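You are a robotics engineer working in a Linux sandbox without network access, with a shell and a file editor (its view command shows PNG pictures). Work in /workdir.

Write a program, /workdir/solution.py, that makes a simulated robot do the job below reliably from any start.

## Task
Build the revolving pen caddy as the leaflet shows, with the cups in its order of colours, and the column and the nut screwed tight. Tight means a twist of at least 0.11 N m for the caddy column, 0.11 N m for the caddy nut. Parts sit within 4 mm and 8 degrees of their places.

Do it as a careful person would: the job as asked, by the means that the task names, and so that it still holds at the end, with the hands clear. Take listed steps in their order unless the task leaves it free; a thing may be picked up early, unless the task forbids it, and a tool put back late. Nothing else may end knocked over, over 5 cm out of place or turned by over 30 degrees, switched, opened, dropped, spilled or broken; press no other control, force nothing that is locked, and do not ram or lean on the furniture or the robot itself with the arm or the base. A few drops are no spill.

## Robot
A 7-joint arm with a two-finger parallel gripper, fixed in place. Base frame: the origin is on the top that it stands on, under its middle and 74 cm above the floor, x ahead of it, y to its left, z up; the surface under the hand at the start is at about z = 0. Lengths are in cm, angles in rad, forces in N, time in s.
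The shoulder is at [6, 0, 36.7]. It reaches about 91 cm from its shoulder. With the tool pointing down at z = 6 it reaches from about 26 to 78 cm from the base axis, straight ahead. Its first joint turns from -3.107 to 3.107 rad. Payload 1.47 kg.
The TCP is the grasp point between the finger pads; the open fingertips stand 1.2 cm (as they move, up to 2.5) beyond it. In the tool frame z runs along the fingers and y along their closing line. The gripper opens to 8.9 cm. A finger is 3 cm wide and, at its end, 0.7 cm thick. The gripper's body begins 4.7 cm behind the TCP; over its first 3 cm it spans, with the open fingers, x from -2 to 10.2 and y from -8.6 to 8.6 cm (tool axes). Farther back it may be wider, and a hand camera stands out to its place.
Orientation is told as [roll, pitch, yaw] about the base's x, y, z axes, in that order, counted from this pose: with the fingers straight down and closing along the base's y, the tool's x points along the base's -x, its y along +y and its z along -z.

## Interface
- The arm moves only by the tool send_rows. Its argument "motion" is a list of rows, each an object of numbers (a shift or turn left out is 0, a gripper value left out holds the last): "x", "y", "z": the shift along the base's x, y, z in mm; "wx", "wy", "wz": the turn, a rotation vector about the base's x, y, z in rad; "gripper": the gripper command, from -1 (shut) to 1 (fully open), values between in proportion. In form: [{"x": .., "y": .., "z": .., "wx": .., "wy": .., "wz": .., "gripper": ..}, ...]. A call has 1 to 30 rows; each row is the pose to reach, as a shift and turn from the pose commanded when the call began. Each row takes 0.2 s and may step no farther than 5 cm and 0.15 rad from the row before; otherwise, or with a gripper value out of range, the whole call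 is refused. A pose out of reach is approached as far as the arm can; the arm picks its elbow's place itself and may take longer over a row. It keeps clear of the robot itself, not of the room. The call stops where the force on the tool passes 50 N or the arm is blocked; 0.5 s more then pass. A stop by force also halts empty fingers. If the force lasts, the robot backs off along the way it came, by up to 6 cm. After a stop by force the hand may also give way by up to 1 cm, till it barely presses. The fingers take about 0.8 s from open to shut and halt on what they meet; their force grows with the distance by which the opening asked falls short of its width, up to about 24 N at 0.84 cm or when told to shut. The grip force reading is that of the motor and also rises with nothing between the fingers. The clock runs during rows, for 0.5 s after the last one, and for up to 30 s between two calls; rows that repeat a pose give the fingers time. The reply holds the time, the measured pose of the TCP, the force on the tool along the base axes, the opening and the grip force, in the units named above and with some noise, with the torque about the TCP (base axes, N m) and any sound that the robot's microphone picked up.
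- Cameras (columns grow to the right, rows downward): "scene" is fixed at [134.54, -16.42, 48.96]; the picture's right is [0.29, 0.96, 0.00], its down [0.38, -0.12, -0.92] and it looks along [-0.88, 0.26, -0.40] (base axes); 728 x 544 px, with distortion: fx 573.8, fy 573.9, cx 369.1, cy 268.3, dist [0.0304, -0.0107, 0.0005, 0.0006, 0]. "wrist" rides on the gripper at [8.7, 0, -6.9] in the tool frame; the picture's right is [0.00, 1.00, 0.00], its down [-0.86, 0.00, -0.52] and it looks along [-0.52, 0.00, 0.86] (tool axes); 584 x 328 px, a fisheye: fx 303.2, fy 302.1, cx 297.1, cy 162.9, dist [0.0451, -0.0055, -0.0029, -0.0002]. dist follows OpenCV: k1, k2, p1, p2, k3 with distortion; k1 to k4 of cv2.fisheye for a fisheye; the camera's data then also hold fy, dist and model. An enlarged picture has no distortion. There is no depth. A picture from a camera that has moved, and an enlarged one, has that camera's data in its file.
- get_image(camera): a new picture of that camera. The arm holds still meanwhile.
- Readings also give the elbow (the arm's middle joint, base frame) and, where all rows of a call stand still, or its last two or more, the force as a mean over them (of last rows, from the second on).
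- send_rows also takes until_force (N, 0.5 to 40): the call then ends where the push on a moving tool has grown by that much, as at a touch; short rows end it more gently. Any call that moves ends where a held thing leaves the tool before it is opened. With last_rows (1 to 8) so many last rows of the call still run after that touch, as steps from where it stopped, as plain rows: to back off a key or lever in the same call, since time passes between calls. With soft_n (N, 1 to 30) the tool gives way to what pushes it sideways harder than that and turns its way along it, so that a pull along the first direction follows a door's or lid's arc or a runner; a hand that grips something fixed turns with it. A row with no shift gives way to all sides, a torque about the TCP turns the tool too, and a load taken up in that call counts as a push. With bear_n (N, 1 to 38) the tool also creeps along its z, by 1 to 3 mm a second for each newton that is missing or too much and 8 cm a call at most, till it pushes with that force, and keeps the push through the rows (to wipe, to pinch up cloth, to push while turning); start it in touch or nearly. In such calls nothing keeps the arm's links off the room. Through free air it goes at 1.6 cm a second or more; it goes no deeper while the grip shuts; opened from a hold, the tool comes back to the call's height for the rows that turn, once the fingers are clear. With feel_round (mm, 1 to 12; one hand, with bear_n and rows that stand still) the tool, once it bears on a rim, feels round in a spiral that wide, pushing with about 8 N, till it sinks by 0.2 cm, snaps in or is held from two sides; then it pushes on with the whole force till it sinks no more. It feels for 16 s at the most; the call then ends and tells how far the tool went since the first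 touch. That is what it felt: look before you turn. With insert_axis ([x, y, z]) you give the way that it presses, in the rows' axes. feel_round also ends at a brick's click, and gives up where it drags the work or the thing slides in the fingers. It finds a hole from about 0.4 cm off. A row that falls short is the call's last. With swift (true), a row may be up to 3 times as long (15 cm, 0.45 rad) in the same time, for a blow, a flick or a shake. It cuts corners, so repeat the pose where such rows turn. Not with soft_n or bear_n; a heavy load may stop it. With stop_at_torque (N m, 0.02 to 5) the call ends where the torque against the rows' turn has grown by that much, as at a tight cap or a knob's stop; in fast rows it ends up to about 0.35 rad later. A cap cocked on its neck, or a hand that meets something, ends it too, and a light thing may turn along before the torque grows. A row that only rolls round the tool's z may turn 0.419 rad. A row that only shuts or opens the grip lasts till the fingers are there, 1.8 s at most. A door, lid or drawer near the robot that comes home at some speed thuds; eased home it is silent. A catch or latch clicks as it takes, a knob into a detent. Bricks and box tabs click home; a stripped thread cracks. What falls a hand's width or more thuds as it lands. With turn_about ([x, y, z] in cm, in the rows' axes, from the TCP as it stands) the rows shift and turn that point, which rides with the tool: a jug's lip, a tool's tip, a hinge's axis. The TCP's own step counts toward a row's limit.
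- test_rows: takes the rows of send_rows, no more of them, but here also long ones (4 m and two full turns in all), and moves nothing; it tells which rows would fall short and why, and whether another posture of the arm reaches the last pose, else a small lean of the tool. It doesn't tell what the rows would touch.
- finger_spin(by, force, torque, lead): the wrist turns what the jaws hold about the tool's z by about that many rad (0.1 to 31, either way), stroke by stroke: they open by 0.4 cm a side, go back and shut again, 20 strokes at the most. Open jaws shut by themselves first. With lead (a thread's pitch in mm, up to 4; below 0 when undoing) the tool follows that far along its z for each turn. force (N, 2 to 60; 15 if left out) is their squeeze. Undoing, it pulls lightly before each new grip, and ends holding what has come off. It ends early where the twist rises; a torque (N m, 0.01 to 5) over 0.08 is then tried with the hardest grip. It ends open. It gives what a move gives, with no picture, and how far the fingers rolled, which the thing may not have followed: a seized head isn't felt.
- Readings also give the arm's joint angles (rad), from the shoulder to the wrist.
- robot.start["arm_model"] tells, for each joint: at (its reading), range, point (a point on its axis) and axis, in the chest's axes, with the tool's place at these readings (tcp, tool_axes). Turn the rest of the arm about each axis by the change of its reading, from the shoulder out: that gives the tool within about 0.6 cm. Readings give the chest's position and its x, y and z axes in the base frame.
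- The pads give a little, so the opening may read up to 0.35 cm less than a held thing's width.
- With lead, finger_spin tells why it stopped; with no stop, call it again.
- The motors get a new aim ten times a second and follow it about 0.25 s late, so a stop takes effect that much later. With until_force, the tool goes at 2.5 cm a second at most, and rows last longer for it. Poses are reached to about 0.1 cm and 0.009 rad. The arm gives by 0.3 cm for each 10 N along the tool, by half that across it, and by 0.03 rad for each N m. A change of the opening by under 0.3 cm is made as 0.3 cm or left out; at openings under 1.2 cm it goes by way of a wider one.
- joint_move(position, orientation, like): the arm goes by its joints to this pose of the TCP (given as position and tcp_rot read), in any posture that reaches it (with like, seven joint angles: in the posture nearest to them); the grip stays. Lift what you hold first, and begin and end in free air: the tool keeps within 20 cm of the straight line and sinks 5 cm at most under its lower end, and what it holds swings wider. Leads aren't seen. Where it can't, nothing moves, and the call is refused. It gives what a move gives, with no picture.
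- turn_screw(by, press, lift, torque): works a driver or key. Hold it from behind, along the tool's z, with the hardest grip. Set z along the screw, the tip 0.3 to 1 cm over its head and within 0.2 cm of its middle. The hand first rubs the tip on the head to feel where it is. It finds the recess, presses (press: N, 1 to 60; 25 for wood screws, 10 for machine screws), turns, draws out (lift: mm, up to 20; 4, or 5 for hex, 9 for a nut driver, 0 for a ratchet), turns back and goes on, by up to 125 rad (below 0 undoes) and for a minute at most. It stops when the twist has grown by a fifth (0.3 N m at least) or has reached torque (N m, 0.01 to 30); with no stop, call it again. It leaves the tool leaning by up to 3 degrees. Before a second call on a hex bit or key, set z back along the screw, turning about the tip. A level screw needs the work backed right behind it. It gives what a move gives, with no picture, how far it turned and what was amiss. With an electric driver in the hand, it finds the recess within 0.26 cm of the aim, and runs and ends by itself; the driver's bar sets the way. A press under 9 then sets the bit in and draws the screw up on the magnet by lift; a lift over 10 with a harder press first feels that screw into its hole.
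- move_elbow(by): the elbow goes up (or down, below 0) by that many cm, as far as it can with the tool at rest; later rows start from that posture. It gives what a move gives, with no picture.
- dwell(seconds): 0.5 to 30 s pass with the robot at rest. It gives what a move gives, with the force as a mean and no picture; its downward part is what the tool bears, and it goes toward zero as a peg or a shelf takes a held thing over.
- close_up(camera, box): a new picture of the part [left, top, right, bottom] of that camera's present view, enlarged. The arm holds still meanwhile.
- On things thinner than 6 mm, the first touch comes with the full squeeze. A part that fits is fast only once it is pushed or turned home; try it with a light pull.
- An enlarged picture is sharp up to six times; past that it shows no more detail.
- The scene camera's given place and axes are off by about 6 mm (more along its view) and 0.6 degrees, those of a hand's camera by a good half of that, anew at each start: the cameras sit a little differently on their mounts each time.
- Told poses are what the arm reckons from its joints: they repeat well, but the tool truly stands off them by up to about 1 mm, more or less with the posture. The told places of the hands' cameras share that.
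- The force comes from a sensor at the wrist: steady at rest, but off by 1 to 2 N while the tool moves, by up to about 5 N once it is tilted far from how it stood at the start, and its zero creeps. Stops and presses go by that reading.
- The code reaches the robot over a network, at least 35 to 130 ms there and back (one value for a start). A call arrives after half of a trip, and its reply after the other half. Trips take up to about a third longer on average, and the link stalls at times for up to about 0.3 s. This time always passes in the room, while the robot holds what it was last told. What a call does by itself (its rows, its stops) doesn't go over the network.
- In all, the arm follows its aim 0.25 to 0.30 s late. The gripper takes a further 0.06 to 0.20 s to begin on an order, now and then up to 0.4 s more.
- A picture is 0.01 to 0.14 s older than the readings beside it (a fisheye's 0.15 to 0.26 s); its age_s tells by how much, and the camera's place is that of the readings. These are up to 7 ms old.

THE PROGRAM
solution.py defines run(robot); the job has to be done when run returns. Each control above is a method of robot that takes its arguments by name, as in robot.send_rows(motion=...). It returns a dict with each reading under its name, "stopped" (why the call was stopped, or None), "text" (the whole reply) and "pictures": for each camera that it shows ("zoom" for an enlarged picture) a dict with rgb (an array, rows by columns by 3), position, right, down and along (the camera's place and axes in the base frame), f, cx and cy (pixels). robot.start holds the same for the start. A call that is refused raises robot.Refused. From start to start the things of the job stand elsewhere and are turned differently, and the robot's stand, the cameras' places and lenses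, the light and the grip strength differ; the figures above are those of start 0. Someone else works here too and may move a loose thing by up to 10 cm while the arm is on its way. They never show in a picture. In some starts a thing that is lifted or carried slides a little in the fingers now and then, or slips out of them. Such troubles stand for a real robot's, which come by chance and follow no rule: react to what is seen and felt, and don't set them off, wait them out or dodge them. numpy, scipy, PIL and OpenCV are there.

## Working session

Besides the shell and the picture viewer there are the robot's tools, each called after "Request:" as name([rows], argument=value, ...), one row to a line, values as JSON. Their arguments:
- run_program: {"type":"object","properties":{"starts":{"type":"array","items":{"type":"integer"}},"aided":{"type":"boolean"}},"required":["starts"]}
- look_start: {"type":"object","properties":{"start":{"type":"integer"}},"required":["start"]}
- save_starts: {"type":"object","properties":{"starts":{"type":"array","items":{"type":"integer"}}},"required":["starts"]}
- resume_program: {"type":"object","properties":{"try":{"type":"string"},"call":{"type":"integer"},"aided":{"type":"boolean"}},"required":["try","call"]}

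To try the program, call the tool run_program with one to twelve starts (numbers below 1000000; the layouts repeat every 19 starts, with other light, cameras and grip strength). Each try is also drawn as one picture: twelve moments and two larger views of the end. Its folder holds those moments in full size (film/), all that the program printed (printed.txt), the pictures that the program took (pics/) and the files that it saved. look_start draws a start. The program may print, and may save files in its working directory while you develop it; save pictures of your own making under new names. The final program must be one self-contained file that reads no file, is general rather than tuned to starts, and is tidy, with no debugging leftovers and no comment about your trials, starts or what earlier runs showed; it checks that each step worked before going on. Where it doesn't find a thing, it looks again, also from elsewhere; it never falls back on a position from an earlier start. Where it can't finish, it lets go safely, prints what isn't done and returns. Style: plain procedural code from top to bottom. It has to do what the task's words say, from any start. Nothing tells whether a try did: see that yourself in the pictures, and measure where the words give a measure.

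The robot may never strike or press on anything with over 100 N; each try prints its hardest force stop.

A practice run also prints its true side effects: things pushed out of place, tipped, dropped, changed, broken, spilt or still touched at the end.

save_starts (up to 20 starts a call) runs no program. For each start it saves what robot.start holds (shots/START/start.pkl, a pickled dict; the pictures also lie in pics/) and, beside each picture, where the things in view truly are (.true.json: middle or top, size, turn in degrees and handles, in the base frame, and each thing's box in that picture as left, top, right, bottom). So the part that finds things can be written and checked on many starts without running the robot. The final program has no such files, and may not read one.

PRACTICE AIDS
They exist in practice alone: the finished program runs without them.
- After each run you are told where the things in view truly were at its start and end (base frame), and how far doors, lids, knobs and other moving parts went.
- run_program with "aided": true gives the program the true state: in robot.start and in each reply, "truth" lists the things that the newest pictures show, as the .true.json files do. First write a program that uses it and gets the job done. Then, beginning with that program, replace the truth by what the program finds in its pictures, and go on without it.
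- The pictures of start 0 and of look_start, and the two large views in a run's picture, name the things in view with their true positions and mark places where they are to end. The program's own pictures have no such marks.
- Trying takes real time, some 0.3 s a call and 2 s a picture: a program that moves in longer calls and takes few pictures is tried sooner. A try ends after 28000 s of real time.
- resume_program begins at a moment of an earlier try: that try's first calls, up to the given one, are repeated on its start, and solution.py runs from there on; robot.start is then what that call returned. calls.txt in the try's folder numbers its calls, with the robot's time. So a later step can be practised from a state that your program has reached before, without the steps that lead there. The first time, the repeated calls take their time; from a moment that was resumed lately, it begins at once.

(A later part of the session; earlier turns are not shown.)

```bash
cd /workdir; cat src/a_head.py src/b_arm.py
```

```text
"""Builds the revolving pen caddy.

The hand camera maps the kit.  Each part is then measured, gripped, measured again in the
fingers, lowered into its place under a force guard and checked in a last picture.  A part that
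lies on its side, or stands where the large deck has to go, is first stood up on a free spot.
Lengths are in cm.  A part's pose is the middle "p" of its underside and its axis "a".
"""
import functools
import heapq
import itertools

import cv2
import numpy as np
from scipy.ndimage import distance_transform_edt
from scipy.spatial.transform import Rotation

UP = np.array([0.0, 0.0, 1.0])
TOOL_DOWN = np.diag([-1.0, 1.0, -1.0])
CAMERA_AT = np.array([8.7, 0.0, -6.9])
CAMERA_AXES = np.array([[0.0, 1.0, 0.0], [-0.8556, 0.0, -0.5176], [-0.5176, 0.0, 0.8556]])
CUBE = np.array(list(itertools.product((-1.0, 1.0), repeat=3)))
FULL_OPENING = 8.9
BOARD_HALF = np.array([33.8, 16.3])
BOARD_TOP = 0.9
BLOCK_FLOOR = 1.3
MAP_CORNER = np.array([-70.0, -100.0, 0.0])
MAP_CELLS = np.array([180, 200, 45])
RISE = 8.5
TWIST = 0.16

# How far a fit may shift a part along three axes and turn it about them.
FREE = (3.0, 3.0, 3.0, 0.5, 0.5, 0.5)
RESTING = (3.0, 3.0, 0.06, 0.025, 0.025, 0.5)
STANDING = (3.0, 3.0, 0.02, 0.002, 0.002, 0.5)
TURNING = (0.5, 0.5, 0.04, 0.002, 0.002, 0.1)


def seats(count, spread, outer, inner, floor, top, bevel):
    """The cylinders that make a deck's ring of rimmed seats."""
    return [(spread * np.cos(angle), spread * np.sin(angle), *rest)
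            for angle in np.arange(count) * 2 * np.pi / count
            for rest in ((outer, floor, top, 0, 0), (-inner, floor, top, 0, bevel))]


# For each deck: its seats' count and distance from the axis, and their rims' radii, floor, top and bevel.
SEATS = {"large deck": (5, 6.62, 2.74, 2.51, 0.46, 1.24, 0.22), "small deck": (4, 3.71, 1.94, 1.72, 0.46, 1.25, 0.22)}

# Each shape is a list of cylinders: x, y, radius (below 0 for a hole), low and high end, and the ends' bevels.
SHAPES = {
    "board": [(0, 0, 0, 0, BOARD_TOP, 0, 0)],
    "foot": [(0, 0, 6.2, 0, 1.2, 0, 0), (0, 0, 0.7, 0.9, 7.15, 0, 0.12), (0, 0, 0.29, 7.0, 8.23, 0, 0.09)],
    "ring": [(0, 0, 2.1, 0, 1.18, 0, 0), (0, 0, -0.75, 0, 1.18, 0.14, 0.14)],
    "large deck": [(0, 0, 9.52, 0, 0.46, 0, 0), (0, 0, 1.6, 0.46, 3.17, 0, 0), (0, 0, -0.73, 0, 3.17, 0, 0)]
    + seats(*SEATS["large deck"]),
    "collar": [(0, 0, 1.39, 0, 0.98, 0, 0), (0, 0, -0.74, 0, 0.98, 0.12, 0.12)],
    "column": [(0, 0, 1.1, 0, 7.53, 0, 0), (0, 0, 0.5, 7.53, 9.9, 0, 0.1), (0, 0, 0.3, 9.9, 11.0, 0, 0.11)],
    "cup": [(0, 0, 2.4, 0, 7.99, 0.17, 0), (0, 0, -2.17, 0.4, 7.99, 0, 0)],
    "small deck": [(0, 0, 5.81, 0, 0.46, 0, 0), (0, 0, 1.09, 0.46, 2.39, 0, 0), (0, 0, -0.54, 0, 2.39, 0, 0)]
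    + seats(*SEATS["small deck"]),
    "nut": [(0, 0, 0.89, 0, 1.81, 0, 0), (0, 0, 1.52, 1.81, 3.7, 0.2, 0.3)],
    "pot": [(0, 0, 1.6, 0, 2.98, 0.19, 0), (0, 0, -1.37, 0.38, 2.98, 0, 0)],
}

# Seen from above, each shape fills a disc of the first radius and fits into one of the second.  Plainest first.
SPOT_SIZES = {"foot": (5.5, 6.5), "block": (2, 3.5), "cup": (2, 5.5), "ring": (2, 2.5), "pot": (1.5, 2.5),
              "large deck": (8.5, 10), "small deck": (5, 6), "collar": (1.5, 2), "nut": (1, 2.5), "column": (1, 5)}

# Hue in degrees, its tolerance and the saturation at which a colour begins, against the board's colour.
COLOURS = {"red": (1, 12, 0.45), "orange": (26, 13, 0.5), "yellow": (49, 11, 0.5), "brass": (45, 12, 0.25),
           "wood": (30, 14, 0.15), "green": (142, 24, 0.18), "teal": (181, 17, 0.18), "blue": (225, 26, 0.2)}

# Where the pads may squeeze each shape: the radius there, and the lowest and highest level.
GRIP_ZONES = {"ring": (2.1, 0, 1.18), "large deck": (1.58, 1.3, 3.16), "collar": (1.39, 0, 0.98),
              "column": (1.1, 3.0, 7.5), "cup": (2.4, 0.3, 8.0), "small deck": (1.09, 1.3, 2.38),
              "nut": (1.52, 2.0, 3.4), "pot": (1.6, 0.2, 2.98)}

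# The leaflet's steps: shape, colour, level in the caddy, how deep it goes over or into what takes it, and its seat.
CUP_ORDER = ("blue", "green", "yellow", "red", "orange")
STEPS = [("foot", "dark", 0.0, 0.0, None), ("ring", "blue", 1.6, 6.63, None), ("large deck", "white", 2.8, 5.43, None),
         ("collar", "brass", 6.0, 2.23, None), ("column", "steel", 7.1, 1.13, None),
         *[("cup", colour, 3.38, 0.66, seat) for seat, colour in enumerate(CUP_ORDER)],
         ("small deck", "white", 14.62, 3.5, None), ("nut", "dark", 17.0, 1.1, None),
         *[("pot", "teal", 15.18, 0.7, seat) for seat in range(4)]]
DECK_OF = {"cup": "large deck", "pot": "small deck"}
SCREWED = ("column", "nut")

# What is known at the moment: the robot, its last readings and the map of the table.
S = {}


class Trouble(Exception):
    """A step did not work."""


# ---------------------------------------------------------------- geometry

def unit(v):
    return v / np.maximum(np.linalg.norm(v, axis=-1, keepdims=True), 1e-9)


def turn(axis, angle):
    """Rotation matrices about one axis, one for each angle."""
    k = np.array([[0, -axis[2], axis[1]], [axis[2], 0, -axis[0]], [-axis[1], axis[0], 0]])
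    angle = np.asarray(angle, float)[..., None, None]
    return np.eye(3) + np.sin(angle) * k + (1 - np.cos(angle)) * (k @ k)


def angle_between(a, b):
    return np.degrees(np.arccos(np.clip(np.sum(unit(a) * unit(b), -1), -1, 1)))


def swing(start, end):
    """The smallest rotation that takes one direction to another."""
    axis = np.cross(start, end)
    if np.linalg.norm(axis) < 1e-6:
        return np.eye(3) if start @ end > 0 else TOOL_DOWN
    return turn(unit(axis), np.radians(angle_between(start, end)))


def frame(axis):
    return swing(UP, axis)


def turn_between(R, other):
    return np.degrees(Rotation.from_matrix(other @ R.T).magnitude())


def circle(count):
    angle = np.arange(count) * 2 * np.pi / count
    return np.c_[np.cos(angle), np.sin(angle), np.zeros(count)]


def axes_of(part):
    return frame(part["a"]) @ turn(UP, part.get("spin", 0.0))


def posed(part, p, axes):
    level = frame(axes[:, 2]).T @ axes[:, 0]
    return dict(part, p=p, a=axes[:, 2], spin=np.arctan2(level[1], level[0]))


def height_of(part):
    return max(cylinder[4] for cylinder in SHAPES[part["shape"]])


def radius_of(part):
    return max(cylinder[2] for cylinder in SHAPES[part["shape"]])


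def middle_of(part):
    return part["p"] + part["a"] * height_of(part) / 2


def moved(part, shift, spin):
    """The part shifted, and turned about its middle."""
    axes = Rotation.from_rotvec(spin).as_matrix() @ axes_of(part)
    return posed(part, middle_of(part) + shift - axes[:, 2] * height_of(part) / 2, axes)


def flipped(part):
    return dict(part, p=2 * middle_of(part) - part["p"], a=-part["a"])


def in_room(held):
    """Where a part is, given its pose in the tool frame."""
    return posed(held, S["p"] + S["R"] @ held["p"], S["R"] @ axes_of(held))


def in_tool(part):
    return posed(part, (part["p"] - S["p"]) @ S["R"], S["R"].T @ axes_of(part))


def name_of(part):
    return (part["colour"] + " ") * (part["shape"] == "cup") + part["shape"]


# ---------------------------------------------------------------- kinematics

def load_arm(start):
    model, chest = start["arm_model"], np.array(start["chest position"])
    S["zero"], S["range"] = np.array(model["at"]), np.array(model["range"])
    S["pivots"], S["axes"] = np.array(model["point"]) + chest, unit(np.array(model["axis"]))
    S["tcp"] = np.array(model["tcp"]) + chest
    S["tool"] = Rotation.from_matrix(np.array(model["tool_axes"]).T).as_matrix()


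def forward(q):
    """The tool's place and axes, and each joint's pivot and axis, for rows of joint angles."""
    q = np.atleast_2d(q)
    R, shift = np.tile(np.eye(3), (len(q), 1, 1)), np.zeros((len(q), 3))
    pivots, axes = [], []
    for i in range(7):
        pivots.append(R @ S["pivots"][i] + shift)
        axes.append(R @ S["axes"][i])
        R = R @ turn(S["axes"][i], q[:, i] - S["zero"][i])
        shift = pivots[-1] - R @ S["pivots"][i]
    return R @ S["tcp"] + shift, R @ S["tool"], np.stack(pivots, 1), np.stack(axes, 1)


def postures(p, R, q=None):
    """Joint angles with the elbow on top for these poses, and which of them are usable."""
    p, R = np.atleast_2d(p), R.reshape(-1, 3, 3)
    if q is None:
        wrist = p - 24.7 * R[:, :, 2] - S["pivots"][0]
        q = np.tile([0.0, 0.0, 0.0, 1.9, 0.0, 1.2, 0.0], (len(p), 1))
        q[:, 0] = np.arctan2(wrist[:, 1], wrist[:, 0])
        now = forward(q)[1]
        q[:, 6] = np.arctan2(np.sum(R[:, :, 0] * now[:, :, 1], 1), np.sum(R[:, :, 0] * now[:, :, 0], 1))
    q = np.array(q)
    for _ in range(30):
        at, now, pivots, axes = forward(q)
        miss = np.c_[p - at, 25 * Rotation.from_matrix(R @ now.transpose(0, 2, 1)).as_rotvec()]
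        if np.abs(miss).max() < 0.02:
            break
        Jt = np.concatenate([np.cross(axes, at[:, None] - pivots), 25 * axes], 2)
        eased = Jt * np.array([1, 1, 0.05, 1, 1, 1, 1])[:, None]
        step = (eased @ np.linalg.solve(Jt.transpose(0, 2, 1) @ eased + 2 * np.eye(6), miss[..., None]))[..., 0]
        q += step / np.maximum(1, np.abs(step).max(1) / 0.4)[:, None]
        q[:, 3] = np.clip(q[:, 3], 0.55, 3.2)
    q[:, 6] = (q[:, 6] + np.pi) % (2 * np.pi) - np.pi
    usable = np.all((q > S["range"][:, 0] + 0.07) & (q < S["range"][:, 1] - 0.07), 1)
    usable &= (np.abs(miss).max(1) < 0.1) & (q[:, 3] > 0.68) & (np.abs(q[:, 4]) < 2.0)
    return q, usable & (np.abs(q[:, 2]) < 0.5) & (np.abs(q[:, 0]) < 2.3) & (q[:, 1] > S["lean back"])


# ---------------------------------------------------------------- room to move

def fingertip(opening):
    """How far the fingertips stand beyond the TCP."""
    return 5.5 * np.sqrt(1 - ((opening / 2 - 0.95) / 5.5) ** 2) - 3.04


@functools.lru_cache(maxsize=64)
def hand_balls(opening):
    """The hand as rows of x, y, z, radius and the gap to keep, in the tool frame."""
    half, tip = opening / 2, fingertip(opening)
    elbow = np.array([np.interp(opening, [0, 4, 8.9], v) for v in ([4.5, 6.3, 8.0], [-4.6, -5.2, -7.2])])
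    side = [(x, half + 0.35, tip - z, 0.35, 0.12)
            for x in (-1.15, -0.38, 0.38, 1.15) for z in (0.35, 1.1, 1.9, 2.8, 3.65)]
    side += [(x, half + 0.95, tip - z, 0.42, 0.2) for x in (-0.4, 0.4) for z in (1.25, 2.1, 3.0, 3.9)]
    side += [(x, half + 1.05, tip - 4.7, 0.75, 0.3) for x in (-0.8, 0.8)]
    side += [(0, half + 2.4, tip - 6.0, 1.0, 0.3), (0, *elbow, 1.0, 0.4),
             (0, (elbow[0] + 5) / 2, elbow[1] - 1, 1.0, 0.4)]
    side += [(x, y, -5.9, 1.2, 0.4) for x in (-1.1, 1.1) for y in (0.8, 2.4, 3.9)]
    side += [(x, y, -8.5, 2.0, 0.5) for x in (-0.8, 0.8) for y in (1.1, 3.2)]
    side += [(x, 2.2, -12.0, 3.0, 0.5) for x in (-0.5, 0.5)]
    side += [(-4.4, 0.7, z, 1.45, 0.4) for z in (-8.8, -10.8)] + [(0, 4.4, -16.6, 1.3, 0.5)]
    middle = [(0, 0, -16.0, 4.4, 0.6), (0, 0, -20.0, 4.6, 0.8), (0, 0, -24.5, 5.0, 0.8),
              (9.4, 0, -8.8, 2.2, 0.5), (7.0, 0, -10.3, 1.0, 0.5), (5.0, 0, -11.8, 1.0, 0.5)]
    return np.vstack([side, np.array(side) * [1, -1, 1, 1, 1], middle])


def part_balls(part):
    """Points on the outline of a part, in the form of hand_balls."""
    points = [radius * circle(int(8 + 3 * radius)) + height * UP
              for x, y, radius, low, high, _, _ in SHAPES[part["shape"]] if radius > 0 and x == y == 0
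              for height in np.linspace(low, high, 2 + int((high - low) / 2.5))]
    points = part["p"] + np.vstack(points) @ frame(part["a"]).T
    return np.c_[points, np.zeros(len(points)), np.full(len(points), 0.1)]


def cylinders_of(parts, holes=False):
    """Rows of middle, axis, radius and half length of the cylinders that these parts are made of."""
    rows = [np.zeros((0, 8))]
    for part in parts:
        x, y, radius, low, high, _, _ = np.array(SHAPES[part["shape"]]).T
        middles = part["p"] + np.c_[x, y, (low + high) / 2] @ axes_of(part).T
        rows.append(np.c_[middles, np.tile(part["a"], (len(x), 1)), radius, (high - low) / 2][(radius > 0) | holes])
    return np.vstack(rows)


def cylinder_distance(points, cylinder):
    offset = points - cylinder[:3]
    along = offset @ cylinder[3:6]
    out = np.sqrt(np.maximum(np.sum(offset * offset, -1) - along ** 2, 0)) - cylinder[6]
    along = np.abs(along) - cylinder[7]
    return np.hypot(np.maximum(out, 0), np.maximum(along, 0)) + np.minimum(np.maximum(out, along), 0)


def box_distance(points, box):
    middle, axes, half = box
    out = np.abs((points - middle) @ axes) - half
    return np.linalg.norm(np.maximum(out, 0), axis=-1) + np.minimum(out.max(-1), 0)


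def room_distance(points, cylinders, near):
    """Distance from points to the table, the boxes of the map and the cylinders; exact up to near."""
    cells = np.clip((points - MAP_CORNER + 0.5).astype(int), 0, MAP_CELLS - 1)
    distance = np.minimum(points[..., 2], S["clutter"][cells[..., 0], cells[..., 1], cells[..., 2]])
    flat = points.reshape(-1, 3)
    low, high = flat.min(0), flat.max(0)
    for box in S["boxes"].values():
        if np.linalg.norm(box[0] - np.clip(box[0], low, high)) < np.linalg.norm(box[2]) + near:
            distance = np.minimum(distance, box_distance(points, box))
    for cylinder in cylinders:
        if np.linalg.norm(cylinder[:3] - np.clip(cylinder[:3], low, high)) < np.hypot(*cylinder[6:]) + near:
            distance = np.minimum(distance, cylinder_distance(points, cylinder))
    return distance


def off_board(points):
    """How far outside the board's rim these points lie; below 0 inside."""
    middle, axes, _ = S["boxes"]["board"]
    return (np.abs((points - middle) @ axes)[..., :2] - BOARD_HALF).max(-1)


def off_board_direction(place):
    return circle(24)[np.argmax(off_board(place + circle(24)))]


def hand_room(p, R, balls, cylinders):
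    """The free room round each ball at each pose, beyond the gap that it has to keep."""
    points = p[:, None] + balls[:, :3] @ R.transpose(0, 2, 1)
    return room_distance(points, np.vstack([cylinders, S["posts"]]), 9.0) - balls[:, 3] - balls[:, 4]


def funnel_room(p, R, balls):
    """How far each ball is within the space known to be free of other things: high up, or in a funnel over the board."""
    points = p[:, None] + balls[:, :3] @ R.transpose(0, 2, 1)
    room = points[..., 2] - 29
    if "board" in S["boxes"]:
        room = np.maximum(room, np.minimum(0.57 * points[..., 2] - 0.82 * off_board(points), points[..., 2] - S["unmapped"]))
    return room - balls[:, 3]


def arm_room(q, cylinders):
    """The free room round the elbow, the forearm and the wrist in each posture."""
    pivots = forward(q)[2]
    share = np.array([0.0, 0.35, 0.7, 1.0])[:, None]
    points = pivots[:, None, 3] * (1 - share) + pivots[:, None, 4] * share
    room = (room_distance(points, cylinders, 12.0) - [8.0, 7.0, 7.0, 8.0]).min(1)
    return np.minimum(room, cylinder_distance(points[:, 0], S["posts"][-1]) - 5.0)


def carried_balls(opening):
    held = S["held"]
    return np.vstack([hand_balls(opening)] + ([part_balls(held)] if held else []))


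# ---------------------------------------------------------------- moving

def note(reply):
    """Keeps the readings of a reply."""
    S["p"], S["q"] = np.array(reply["position"], float), np.array(reply["joint angles"], float)
    S["R"] = Rotation.from_euler("xyz", reply["tcp_rot"]).as_matrix() @ TOOL_DOWN
    S["opening"] = reply["grip_width"]
    S["force"] = np.array(reply.get("mean force", reply["contact_force"]), float)
    return reply


def row(shift, spin=(0, 0, 0)):
    return dict(zip(("x", "y", "z", "wx", "wy", "wz"), map(float, np.r_[10 * np.array(shift), spin])))


def set_opening(opening):
    return note(S["robot"].send_rows(motion=[{"gripper": float(np.clip(2 * opening / FULL_OPENING - 1, -1, 1))}]))


def slide(p, R=None, step=3.0, **guards):
    """Moves the tool along a straight line; returns why it was stopped, or None."""
    R = S["R"] if R is None else R
    shift, spin = p - S["p"], Rotation.from_matrix(R @ S["R"].T).as_rotvec()
    count = int(np.clip(np.ceil(max(np.linalg.norm(shift) / step, np.linalg.norm(spin) / 0.12)), 1, 30))
    rows = [row(shift * i / count, spin * i / count) for i in range(1, count + 1)]
    return note(S["robot"].send_rows(motion=rows, **guards))["stopped"]


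def way_is_clear(start, end, balls, cylinders, gap):
    """Whether the joints can go straight from one posture to the other."""
    count = int(np.abs((end - start) * [3, 3, 2, 2, 1.5, 1.5, 0.6]).max() / 0.07) + 3
    share = np.linspace(0, 1, count)
    q = start + (end - start) * share[:, None]
    p, R = forward(q)[:2]
    room = np.minimum(hand_room(p, R, balls, cylinders).min(1), arm_room(q, cylinders))
    gone = np.r_[0, np.cumsum(np.linalg.norm(np.diff(p, axis=0), axis=1))]
    for free, wanted, grace in ((room, gap, 0.3), (funnel_room(p, R, balls).min(1), 0.0, 1.0)):
        near_ends = np.minimum(free[0] + 0.1 * gone, free[-1] + 0.1 * (gone[-1] - gone)) - grace
        if np.any(free < np.minimum(wanted, near_ends)):
            return False
    return True


def ladder(q):
    """Postures that lead up from this one: straight up at first, then to a high one with the tool down."""
    p, R = [v[0] for v in forward(q)[:2]]
    rises = np.array([3.0, 7.0, 12.0])[:, None] * UP
    above, usable = postures(p + rises, np.tile(R, (3, 1, 1)), np.tile(q, (3, 1)))
    rungs = [q, *above[usable & (np.abs(above - q).max(1) < 1.0) & (p[2] < 35)]]
    high = np.array([q[0], -0.2, 0.0, 1.75, 0.0, 1.59, q[6]])
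    return rungs + [rungs[-1] + share * (high - rungs[-1]) for share in (0.25, 0.6, 1.0)]


def shortest_way(q):
    """The postures on the shortest clear way to this one, or None."""
    balls, cylinders = carried_balls(S["opening"]), cylinders_of(S["parts"] + S["built"])
    nodes = np.array(ladder(S["q"]) + ladder(q)[::-1])
    places = forward(nodes)[0]
    ways, reached = [(0.0, [0])], set()
    while ways:
        length, way = heapq.heappop(ways)
        if way[-1] in reached or (len(way) > 1 and not way_is_clear(*nodes[way[-2:]], balls, cylinders, 2.0)):
            continue
        if way[-1] == len(nodes) - 1:
            return nodes[way]
        reached.add(way[-1])
        for k in range(way[-1] + 1, len(nodes)):
            heapq.heappush(ways, (length + 2 + np.linalg.norm(places[k] - places[way[-1]]), way + [k]))
    return None


def follow(q):
    """Leads the tool by rows along the way that it has when the joints go straight to this posture."""
    share = np.linspace(0, 1, int(np.abs(q - S["q"]) @ [2, 2, 2, 1.5, 1, 1, 1] / 0.11) + 2)[1:, None]
    poses = list(zip(*forward(S["q"] + (q - S["q"]) * share)[:2]))
    for first in range(0, len(poses), 20):
        rows = [row(p - S["p"], Rotation.from_matrix(R @ S["R"].T).as_rotvec()) for p, R in poses[first:first + 20]]
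        reply = note(S["robot"].send_rows(motion=rows))
        if reply["stopped"]:
            break
    return reply


def joint_move(q, pose=None):
    """Goes straight to a posture; tells whether the arm got there."""
    p, R = pose or [v[0] for v in forward(q)[:2]]
    angles = Rotation.from_matrix(R @ TOOL_DOWN).as_euler("xyz")
    try:
        reply = note(S["robot"].joint_move(position=p.tolist(), orientation=angles.tolist(), like=q.tolist()))
    except S["robot"].Refused:
        reply = follow(q)
    if reply["stopped"]:
        raise Trouble("the arm was " + reply["stopped"])
    return np.linalg.norm(p - S["p"]) < 1.5 and turn_between(S["R"], R) < 6


def travel(p, R, q):
    """Goes to a pose in free air, keeping clear of all that is on the map; tells whether there was a way."""
    way = shortest_way(q)
    if way is not None:
        stops = [a + (b - a) * share for a, b in zip(way, way[1:])
                 for share in np.linspace(0, 1, 2 + int(abs(b[0] - a[0]) / 1.2))[1:]]
        if all(joint_move(stop) for stop in stops[:-1]) and joint_move(q, (p, R)):
            return True
    S["shunned"].append(q)
    return False


def begin(robot):
    S.clear()
    S.update(robot=robot, parts=[], built=[], done=set(), held=None, spins={})
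    S.update(mount=np.zeros(6), unmapped=13.0, shunned=[])
    S["lean back"], S["clutter"] = -0.72, np.full(MAP_CELLS, 99.0)
    S["boxes"] = {"stand": (np.array([0.0, 3.5, 8.2]), np.eye(3), np.array([14.0, 17.5, 1.8]))}
    S["posts"] = np.array([[6, 0, 27, 0, 0, 1, 6.8, 17], [0, 0, 3.3, 0, 0, 1, 13, 3.3],
                           [-10, 17.5, 60, 0, 0, 1, 3.5, 50]], float)
    load_arm(robot.start)
    note(robot.start)
```

```bash
cd /workdir; cat src/c_eye.py
```

```text
# ---------------------------------------------------------------- pictures

def camera_of(view):
    """The camera's place and its axes as rows, put right by what is known of the hand camera's mount."""
    axes = np.array([view["right"], view["down"], view["along"]])
    return view["position"] + S["mount"][:3] @ axes, Rotation.from_rotvec(S["mount"][3:]).as_matrix().T @ axes


def pixels(view, points):
    place, axes = camera_of(view)
    seen = (points - place) @ axes.T
    off = np.maximum(np.hypot(seen[..., 0], seen[..., 1]), 1e-9)
    angle = np.minimum(np.arctan2(off, seen[..., 2]), 1.4)
    radius = fisheye(view, angle) if view.get("model") == "fisheye" else np.tan(angle)
    return seen[..., :2] * (radius / off)[..., None] * [view["f"], view.get("fy", view["f"])] + [view["cx"], view["cy"]]


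def fisheye(view, angle):
    return angle * np.polyval(np.r_[view["dist"][::-1], 1], angle ** 2)


def sample(image, at):
    """The image's values at these pixels; NaN where it shows nothing."""
    flat = at.reshape(-1, 2).astype(np.float32)
    rows = np.resize(flat, (len(flat) // 1024 + 1, 1024, 2))
    values = cv2.remap(image, rows, None, cv2.INTER_LINEAR, borderValue=(np.nan,) * 4)
    return values.reshape(rows.size // 2, -1)[:len(flat)].reshape(at.shape[:-1] + image.shape[2:])


def covered(view, bodies):
    """The pixels behind which these convex bodies lie, each given by its corners."""
    mask = np.zeros(view["rgb"].shape[:2], np.uint8)
    for corners in bodies:
        outline = np.clip(pixels(view, corners), -5000, 5000).round().astype(np.int32)
        cv2.fillConvexPoly(mask, cv2.convexHull(outline), 1)
    return mask > 0


def corners_of(cylinders, margin):
    ends = np.array([-1, 1])[:, None, None] * UP
    return [c[:3] + ((c[6] + margin) * circle(20) + (c[7] + margin) * ends).reshape(-1, 3) @ frame(c[3:6]).T
            for c in cylinders]


def view_of(picture):
    """A picture of the hand camera with the logarithm of its colours, in which the robot is blanked out."""
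    view = dict(picture)
    view["log"] = cv2.GaussianBlur(np.log(picture["rgb"].astype(np.float32) + 12), (0, 0), 0.9)
    hand = [S["p"] + (ball[:3] + ball[3] * CUBE * [1.1, 1.05, 1.25]) @ S["R"].T
            for ball in hand_balls(S["opening"]) if ball[2] > -7.5]
    view["log"][covered(view, hand)] = np.nan
    return view


def plan_grid(half, pitch, height):
    """Points on a level plane, in rows along y and columns along x."""
    x, y = (np.arange(-h, h + pitch / 2, pitch) for h in half)
    return np.stack(np.meshgrid(x, y, [height]), -1)[:, :, 0]


def mean_of(stack, least=1.0):
    """The mean along the first axis of the values that aren't NaN, counting at least so many."""
    stack = np.array(stack)
    return np.nansum(stack, 0) / np.maximum(np.sum(~np.isnan(stack), 0), least)


# ---------------------------------------------------------------- the board

def board_rim():
    """Points round the board in its own frame, and the directions that lead off it."""
    points, outward = [], []
    for axis, side in itertools.product((0, 1), (-1, 1)):
        along = np.arange(1 - BOARD_HALF[1 - axis], BOARD_HALF[1 - axis], 1.5)
        across = side * np.eye(3)[axis]
        points.append(BOARD_HALF[axis] * across + along[:, None] * np.eye(3)[1 - axis] + BOARD_TOP * UP)
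        outward.append(np.tile(across, (len(along), 1)))
    return np.vstack(points), np.vstack(outward)


def find_board(views):
    """The board, roughly: the dark oblong of its size on the light table."""
    grid = plan_grid((70, 90), 1.0, 0.6) + [30, 0, 0]
    plans = [sample(view["log"].mean(2), pixels(view, grid)) for view in views]
    slope = mean_of([np.clip(np.gradient(plan), -0.15, 0.15) for plan in plans]).astype(np.float32)
    slope = [cv2.GaussianBlur(s, (0, 0), 0.8) for s in slope[::-1]]
    points, outward = board_rim()
    best = (-np.inf,)
    for yaw in np.radians(np.arange(0, 180, 2.0)):
        axes = turn(UP, yaw)
        cells = np.round(points @ axes.T).astype(int) + 40
        score = 0
        for k in (0, 1):
            kernel = np.zeros((81, 81), np.float32)
            np.add.at(kernel, (cells[:, 1], cells[:, 0]), outward @ axes[k])
            score = score + cv2.filter2D(slope[k], -1, kernel, borderType=cv2.BORDER_CONSTANT)
        if score.max() > best[0]:
            best = score.max(), grid.reshape(-1, 3)[score.argmax()] * [1, 1, 0], yaw
    return dict(shape="board", p=best[1], a=UP, spin=best[2])


def board_colour(view):
    """The board's colour in this picture, or in the last one that showed enough of it."""
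    middle, axes, _ = S["boxes"]["board"]
    points = middle + plan_grid(BOARD_HALF - 1, 1.0, BOARD_TOP).reshape(-1, 3) @ axes.T
    colours = sample(view["log"], pixels(view, points))
    shown = ~np.isnan(colours[:, 0])
    colours = colours[shown][thickness(cylinders_of(S["parts"] + S["built"]), camera_of(view)[0], points[shown]) == 0]
    if len(colours) > 25:
        S["board colour"] = np.median(colours, 0)
    return S.get("board colour")


def colour_map(view, colour):
    """How surely each pixel has this colour, from 0 to 1."""
    if "light" not in view:
        tint = view["log"] - board_colour(view)
        view["light"], view["tint"] = tint.mean(2), tint @ np.complex64(np.exp(2j * np.pi * np.arange(3) / 3))
    if colour not in view:
        light, strength = view["light"], np.abs(view["tint"])
        grey = np.clip((0.3 - strength) / 0.1, 0, 1)
        if colour in ("white", "steel"):
            share = grey * (light - 0.12) / 0.3
        elif colour == "dark":
            share = grey * (4 * np.minimum((view["tint"] * np.exp(1j)).real, 0.05) - light - 0.17) / 0.3
        else:
            hue, tolerance, least = COLOURS[colour]
            miss = np.abs(np.angle(view["tint"] * np.exp(-1j * np.radians(hue)), True))
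            share = np.clip((strength - least) / (0.15 + least / 2), 0, 1) * np.clip(3 - 3 * miss / tolerance, 0, 1)
        view[colour] = np.clip(share, 0, 1).astype(np.float32)
    return view[colour]


# ---------------------------------------------------------------- fitting parts to pictures

def thickness(cylinders, eye, points, beyond=0.0):
    """How much material lies on the rays from the eye to the points, and so far beyond them."""
    length = np.linalg.norm(points - eye, axis=-1, keepdims=True)
    rays, start, axis = (points - eye) / length, eye - cylinders[:, :3], cylinders[:, 3:6]
    climb, level = rays @ axis.T + 1e-9, np.sum(start * axis, 1)
    start = start - level[:, None] * axis
    a, b = np.maximum(1 - climb ** 2, 1e-9), rays @ start.T
    root = np.sqrt(np.maximum(b * b - a * (np.sum(start * start, 1) - cylinders[:, 6] ** 2), 0))
    middle, half = -level / climb, cylinders[:, 7] / np.abs(climb)
    enter = np.maximum(np.maximum((-b - root) / a, middle - half), 0)
    leave = np.minimum(np.minimum((-b + root) / a, middle + half), length + beyond)
    return np.maximum(leave - enter, 0) @ np.sign(cylinders[:, 6])


def edges_of(part, eye, others):
    """The part's edge points that the eye sees, and the directions across the edges, away from the material."""
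    own, axes, axis = cylinders_of([part], True), axes_of(part), part["a"]
    if part["shape"] == "board":
        points, outward = (v @ axes.T for v in board_rim())
        tangents = np.cross(UP, outward)
        return part["p"] + points, unit(np.cross(part["p"] + points - eye, tangents)), tangents
    edges = []
    for middle, radius, half, drawn in zip(own[:, :3], own[:, 6], own[:, 7], SHAPES[part["shape"]]):
        spokes = circle(int(14 + 9 * abs(radius))) @ axes.T
        around, out = spokes @ np.cross(axis, np.eye(3)), np.sign(radius) * spokes
        for end, bevel in zip((-1, 1), drawn[5:]):
            corner = middle + radius * out + end * half * axis
            for cut in [end * axis, out][:1 + (bevel > 0)]:
                edges.append(np.hstack([corner - bevel * cut, around, out + end * axis, np.full((len(out), 1), bevel)]))
        toward = eye - middle - axis * (axis @ (eye - middle))
        if 0 < radius < np.linalg.norm(toward) and half > 0.45:
            line = middle + np.linspace(0.25 - half, half - 0.25, int(3 + 4 * half))[:, None] * axis
            for side in (-1, 1):
                spoke = turn(axis, side * np.arccos(radius / np.linalg.norm(toward))) @ unit(toward)
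                edges.append(np.hstack([line + radius * spoke, np.tile(np.r_[axis, spoke, 0], (len(line), 1))]))
    edges = np.vstack(edges)
    edges = edges[thickness(np.vstack([own, others]), eye, edges[:, :3]) < 0.06 + 1.45 * edges[:, 9]]
    points, tangents, outward = edges[:, :3], edges[:, 3:6], edges[:, 6:9]
    across = unit(np.cross(points - eye, tangents))
    return points, across * np.where(np.sum(across * outward, 1) < 0, -1, 1)[:, None], tangents


def match(view, image, points, across, tangents, reach):
    """For each edge point: how far across it the image has an edge, how clear that is, and the pixel size.

    An image of one layer tells where a colour is, and counts only edges that lead out of it."""
    at = pixels(view, points)
    step = (pixels(view, points + 0.01 * across) - at) / 0.01
    side = unit(pixels(view, points + 0.01 * tangents) - at)
    pixel = 1 / np.linalg.norm(step, axis=1)
    pitch = np.maximum(pixel, reach / 20)
    count = int(np.clip(reach / np.median(pitch), 2, 20))
    line = at[:, None] + (np.arange(-count - 2, count + 3) * pitch[:, None])[..., None] * step[:, None]
    profile = sum(sample(image, line + shift * side[:, None]) for shift in (-1.5, 0, 1.5)) / 3
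    change = profile[:, 2:] - profile[:, :-2]
    strength = np.linalg.norm(change, axis=2) if image.ndim == 3 else np.maximum(-0.5 * change, 0)
    shown = ~np.isnan(strength[:, count:count + 3]).any(1)
    before, peak, after = (np.nan_to_num(strength[:, k:2 * count + 1 + k]) for k in range(3))
    clear = np.where((peak >= before) & (peak > after), peak ** 2 / (peak ** 2 + 0.01), 0)
    if image.ndim == 2:
        clear *= peak > 0.5 * peak.max(1, keepdims=True)
    index = np.arange(-count, count + 1)
    best = np.arange(len(at)), np.argmax(clear * np.exp(-(index / count) ** 2), 1)
    finer = (after - before)[best] / np.maximum(2 * (2 * peak - before - after)[best], 1e-6)
    return (index[best[1]] + np.clip(finer, -0.5, 0.5)) * pitch, np.where(shown, clear[best], np.nan), pixel


def observe(part, view, reach, by_colour, others):
    """Matches a part's edges in one picture; by colour, only those of its outline."""
    eye = camera_of(view)[0]
    points, across, tangents = edges_of(part, eye, others)
    keep = ~np.isnan(sample(view["log"], pixels(view, points))[:, 0])
    if by_colour:
        keep &= thickness(cylinders_of([part]), eye, points + 0.12 * across, 50.0) == 0
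    if keep.sum() < 8:
        return None
    points, across, tangents = points[keep], across[keep], tangents[keep]
    image = colour_map(view, part["colour"]) if by_colour else view["log"]
    offset, clear, pixel = match(view, image, points, across, tangents, reach)
    keep = ~np.isnan(clear)
    return [v[keep] for v in (points, across, offset, clear, pixel)] if keep.sum() >= 8 else None


def fit(parts, views, reaches, by_colour=False, slack=FREE, axes=np.eye(3), others=(), mount=False):
    """Moves parts till their edges lie on those in the pictures; with mount, the hand camera moves too.

    All parts shift as one.  slack tells how far they may be expected to shift along these axes and to turn about them."""
    parts = list(parts)
    stiffness = np.r_[slack[:3], np.tile(slack[3:], len(parts)), np.repeat([0.4, 0.008], 3)] ** -2.0
    gone = np.r_[np.zeros(3 + 3 * len(parts)), S["mount"] * mount]
    for reach in reaches:
        rows, offsets, weights, spreads = [], [], [], []
        for (k, part), view in itertools.product(enumerate(parts), views):
            seen = observe(part, view, reach, by_colour, cylinders_of([*others, *parts[:k], *parts[k + 1:]], True))
            if seen:
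                points, across, offset, clear, pixel = seen
                eye, camera = camera_of(view)
                rows.append(np.zeros((len(points), len(gone))))
                rows[-1][:, :3] = across @ axes
                rows[-1][:, 3 * k + 3:3 * k + 6] = np.cross(points - middle_of(part), across) @ axes
                rows[-1][:, -6:] = -np.c_[across @ camera.T, np.cross(points - eye, across) @ camera.T] * mount
                offsets.append(offset)
                weights.append(clear * min(1.0, 60 / len(points)))
                spreads.append(np.sqrt((0.5 * pixel) ** 2 + (0.12 * reach) ** 2 + 0.012 ** 2))
        if not rows:
            break
        J, offset, weight, spread = np.vstack(rows), *map(np.concatenate, (offsets, weights, spreads))
        step = np.zeros(len(gone))
        for tolerance in (8.0, 4.0, 2.0, 1.5, 1.5):
            trust = weight / spread ** 2 / (1 + ((offset - J @ step) / (tolerance * spread)) ** 2) ** 1.5
            step = np.linalg.solve((J.T * trust) @ J + np.diag(stiffness), (J.T * trust) @ offset - stiffness * gone)
        gone += step
        parts = [moved(part, axes @ step[:3], axes @ spin) for part, spin in zip(parts, step[3:].reshape(-1, 3))]
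        if mount:
            S["mount"] = gone[-6:].copy()
    return parts


def support(part, views, by_colour=False, others=(), loose=0.05):
    """The share of the part's edge points that the pictures bear out, and how many were in sight."""
    found = [observe(part, view, 0.1 + loose, by_colour, cylinders_of(others, True)) for view in views]
    borne = [clear * np.exp(-(offset / np.hypot(1.3 * pixel, loose + 0.07 * by_colour)) ** 2)
             for _, _, offset, clear, pixel in filter(None, found)]
    borne = np.concatenate(borne + [[]])
    return borne.sum() / max(len(borne), 20), len(borne)


# ---------------------------------------------------------------- other things on the table

def rays_of(view, at):
    """The directions in which the hand camera sees these pixels."""
    off = (at - [view["cx"], view["cy"]]) / [view["f"], view["fy"]]
    angles = np.linspace(0, 1.3, 200)
    angle = np.interp(np.linalg.norm(off, axis=1), fisheye(view, angles), angles)
    return np.c_[unit(off) * np.sin(angle)[:, None], np.cos(angle)] @ camera_of(view)[1]


def raised_marks(views):
    """The places of the marks above the table that two pictures have in common."""
    finder, marks, places = cv2.SIFT_create(contrastThreshold=0.02), [], [np.zeros((0, 3))]
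    for view in views:
        grey = cv2.normalize(cv2.cvtColor(view["rgb"], cv2.COLOR_RGB2GRAY), None, 0, 255, cv2.NORM_MINMAX)
        spots, looks = finder.detectAndCompute(grey, np.uint8(~np.isnan(view["log"][..., 0])))
        if len(spots) > 10:
            marks.append((camera_of(view)[0], rays_of(view, cv2.KeyPoint_convert(spots)), unit(np.sqrt(looks))))
    for (eye, rays, looks), (other_eye, other_rays, other_looks) in itertools.combinations(marks, 2):
        base, cosine = other_eye - eye, rays @ other_rays.T
        far = ((rays @ base)[:, None] - cosine * (other_rays @ base)) / np.maximum(1 - cosine ** 2, 1e-6)
        height = eye[2] + far * rays[:, 2:]
        meet = (np.abs(unit(np.cross(rays, base)) @ other_rays.T) < 0.025) & (cosine < 0.98)
        likeness = np.where(meet & (far > 10) & (height < 34), looks @ other_looks.T, 0)
        second, first = np.sort(likeness, 1)[:, -2:].T
        best = likeness.argmax(1)
        sure = (first > 0.87) & (1 - first < 0.7 * (1 - second)) & (likeness.argmax(0)[best] == np.arange(len(best)))
        places.append((eye + rays * far[np.arange(len(best)), best][:, None])[sure])
    places = np.vstack(places)
    return places[places[:, 2] > 2.5]


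def map_clutter(views):
    """Maps what stands beside the board.  Whatever may rise behind it counts as taken, too."""
    marks = raised_marks(views)
    marks = marks[(off_board(marks) > 1) & (box_distance(marks * [1, 1, 0] + 8 * UP, S["boxes"]["stand"]) > 2.5)]
    for cylinder in cylinders_of(S["parts"]):
        marks = marks[cylinder_distance(marks, cylinder) > 3]
    marks = marks[np.sum(np.linalg.norm(marks[:, None] - marks, axis=2) < 3.5, 1) > 5]
    free = np.ones(MAP_CELLS, bool)
    for mark in marks[off_board(marks) > 0.4 * marks[:, 2]]:
        for behind in range(0, 20, 2):
            place = mark + behind * (off_board_direction(mark) + 1.4 * UP)
            x, y, z = np.clip((place - MAP_CORNER + 0.5).astype(int), 0, MAP_CELLS - 1)
            free[x, y, :min(z, 27) + 1] = False
    if not free.all():
        S["clutter"] = distance_transform_edt(free) - 1.5


# ---------------------------------------------------------------- finding parts

def spots(shape, colour, views, known):
    """Places where a thing of this colour and about this size may be, the likeliest first."""
    middle, axes, half = S["boxes"]["stand"]
    alike = [part for part in known if part["colour"] in (colour, *COLOURS) or colour == "steel"]
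    hidden = corners_of(cylinders_of(alike), 0.35) + [middle + (half + 0.5) * CUBE]
    maps = [np.where(covered(view, hidden), np.float32(np.nan), colour_map(view, colour)) for view in views]
    inner, outer = SPOT_SIZES[shape]
    apart = np.linalg.norm(plan_grid((outer + 2, outer + 2), 0.5, 0), axis=2)
    core, halo = np.float32(apart <= inner), np.float32(np.abs(apart - outer - 1) <= 1)
    middle, axes, _ = S["boxes"]["board"]
    found = []
    for height in (1.7, 4.0, 7.0, 11.0, 17.0)[:5 if S["built"] else 2]:
        grid = middle + plan_grid(BOARD_HALF + 24, 0.5, height) @ axes.T
        for view in views:
            if height not in view:
                view[height] = pixels(view, grid).astype(np.float32)
        plan = np.float32(mean_of([sample(m, view[height]) for m, view in zip(maps, views)], min(2, len(views))))
        score = cv2.filter2D(plan, -1, core / core.sum() - halo / halo.sum()) - 0.004 * height
        peaks = (score == cv2.dilate(score, core.astype(np.uint8))) & (score > 0.15)
        found += zip(score[peaks], grid[peaks])
    places = []
    for _, place in sorted(found, key=lambda f: -f[0]):
        if all(np.linalg.norm((place - other)[:2]) > inner + 1 for other in places):
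            places.append(place)
    return places


def lowest(part):
    return part_balls(part)[:, 2].min()


def guesses(shape, colour, place):
    """The ways in which a part may rest at this place."""
    sides = circle(8)[:8 if shape in ("nut", "column") else 4]
    axes = [UP] if shape == "foot" or shape in SEATS else [UP, *sides] + [-UP] * (shape == "nut")
    if abs(off_board(place)) < 2.5:
        axes.append(unit(UP + 0.45 * off_board_direction(place)))
    parts = [dict(shape=shape, colour=colour, p=place, a=axis) for axis in axes]
    parts = [dict(part, p=2 * place - middle_of(part)) for part in parts]
    if place[2] < 5:
        floor = BOARD_TOP * np.clip(0.5 - off_board(place) / 3, 0, 1)
        parts = [dict(part, p=part["p"] + (floor - lowest(part)) * UP) for part in parts]
    return parts


def best_spin(deck, views, others=()):
    """The deck turned so that its seats lie on those in the pictures, and no farther than they call for."""
    half = np.pi / SEATS[deck["shape"]][0]
    turned = {angle: dict(deck, spin=deck.get("spin", 0.0) + angle) for angle in [0, *np.arange(-half, half, 0.05)]}
    return turned[max(turned, key=lambda a: support(turned[a], views, others=others, loose=0.15)[0] + 0.02 * (a == 0))]


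def sharpness(view, place):
    """Pixels per cm at this place."""
    return view["f"] / np.linalg.norm(view["position"] - place)


def open_end(part, views):
    """How surely the top of a cup or pot is its open end, which is darker within than on its rim."""
    outer, inner = (abs(cylinder[2]) for cylinder in SHAPES[part["shape"]])
    spokes, evidence = circle(24) @ axes_of(part).T, 0.0
    for view, end in itertools.product(views, (-1, 1)):
        middle = middle_of(part) + end * part["a"] * height_of(part) / 2
        rim, disc = (np.median(sample(view["log"], pixels(view, middle + radius * spokes)).mean(1))
                     for radius in ((outer + inner) / 2, 0.6 * inner))
        facing = np.clip(3 * end * unit(view["position"] - middle) @ part["a"] - 0.4, 0, 1)
        darker = np.nan_to_num(np.clip(rim - disc - 0.1, -0.2, 0.3))
        evidence += end * facing * darker * min(1, sharpness(view, middle) / 30) ** 2
    return evidence


def score_of(part, views, others):
    """How well the pictures bear a part out, from 0 to 1."""
    share = 0.2 if part["colour"] in ("dark", "steel") else 0.4
    by_colour = support(part, views, True, others)[0] if part["colour"] != "steel" else 0.5
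    return share * by_colour + (1 - share) * support(part, views, False, others)[0]


def settle(part, views, others, by_colour=True):
    """The part fitted from a rough pose, and its score.  Only sharp pictures can tilt or lift it much."""
    sharp = max(sharpness(view, part["p"]) for view in views) > 15
    rough, fine = (STANDING,) * 2 if part["shape"] == "foot" else (RESTING, FREE if sharp else RESTING)
    if lowest(part) > 1.5:
        rough = fine = FREE
    by_colour &= part["colour"] != "steel"
    part, = fit([part], views, (1.6, 1.2, 0.8, 0.6)[not by_colour:], by_colour, rough, others=others)
    part, = fit([part], views, (0.6, 0.5, 0.4, 0.3), by_colour, fine, others=others)
    if part["shape"] in SEATS:
        part = best_spin(part, views, others)
    part, = fit([part], views, (0.3, 0.2), False, fine, others=others)
    if part["shape"] in ("cup", "pot") and open_end(part, views) + 0.03 * part["a"][2] < 0:
        part = flipped(part)
    if part["shape"] in ("ring", "collar") and part["a"][2] < 0:
        part = flipped(part)
    part, = fit([part], views, (0.15, 0.1), False, fine, others=others)
    return part, score_of(part, views, others) * (lowest(part) > -0.7)


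def best_fit(shape, colour, place, views, known, first=()):
    """The best match for a part near this place, and its score; the first guesses may be given."""
    views = [view for view in views if not np.isnan(sample(view["log"], pixels(view, place + 1.5 * circle(4)))).all()]
    views = sorted(views, key=lambda view: -sharpness(view, place))[:4]
    others = [other for other in known if np.linalg.norm(other["p"] - place) < 22]
    best = None, 0.0
    for starts, by_colour in ((first, False), (first, True), (None, True), (None, False), (None, False)):
        if views and best[1] < 0.58:
            starts = guesses(shape, colour, place) if starts is None else starts
            best = max([best] + [settle(start, views, others, by_colour) for start in starts], key=lambda b: b[1])
            place = (place + middle_of(best[0])) / 2 if best[0] else place
    return best


def find(shape, colour, views, known):
    """Matches for a part in these pictures with their scores, the best first."""
    found = []
    for place in spots(shape, colour, views, known)[:4]:
        part, score = best_fit(shape, colour, place, views, known)
        if part:
            found.append((part, score - 0.01 * max(0, off_board(place) - 5)))
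            if found[-1][1] > 0.58:
                break
    return sorted(found, key=lambda f: -f[1])
```

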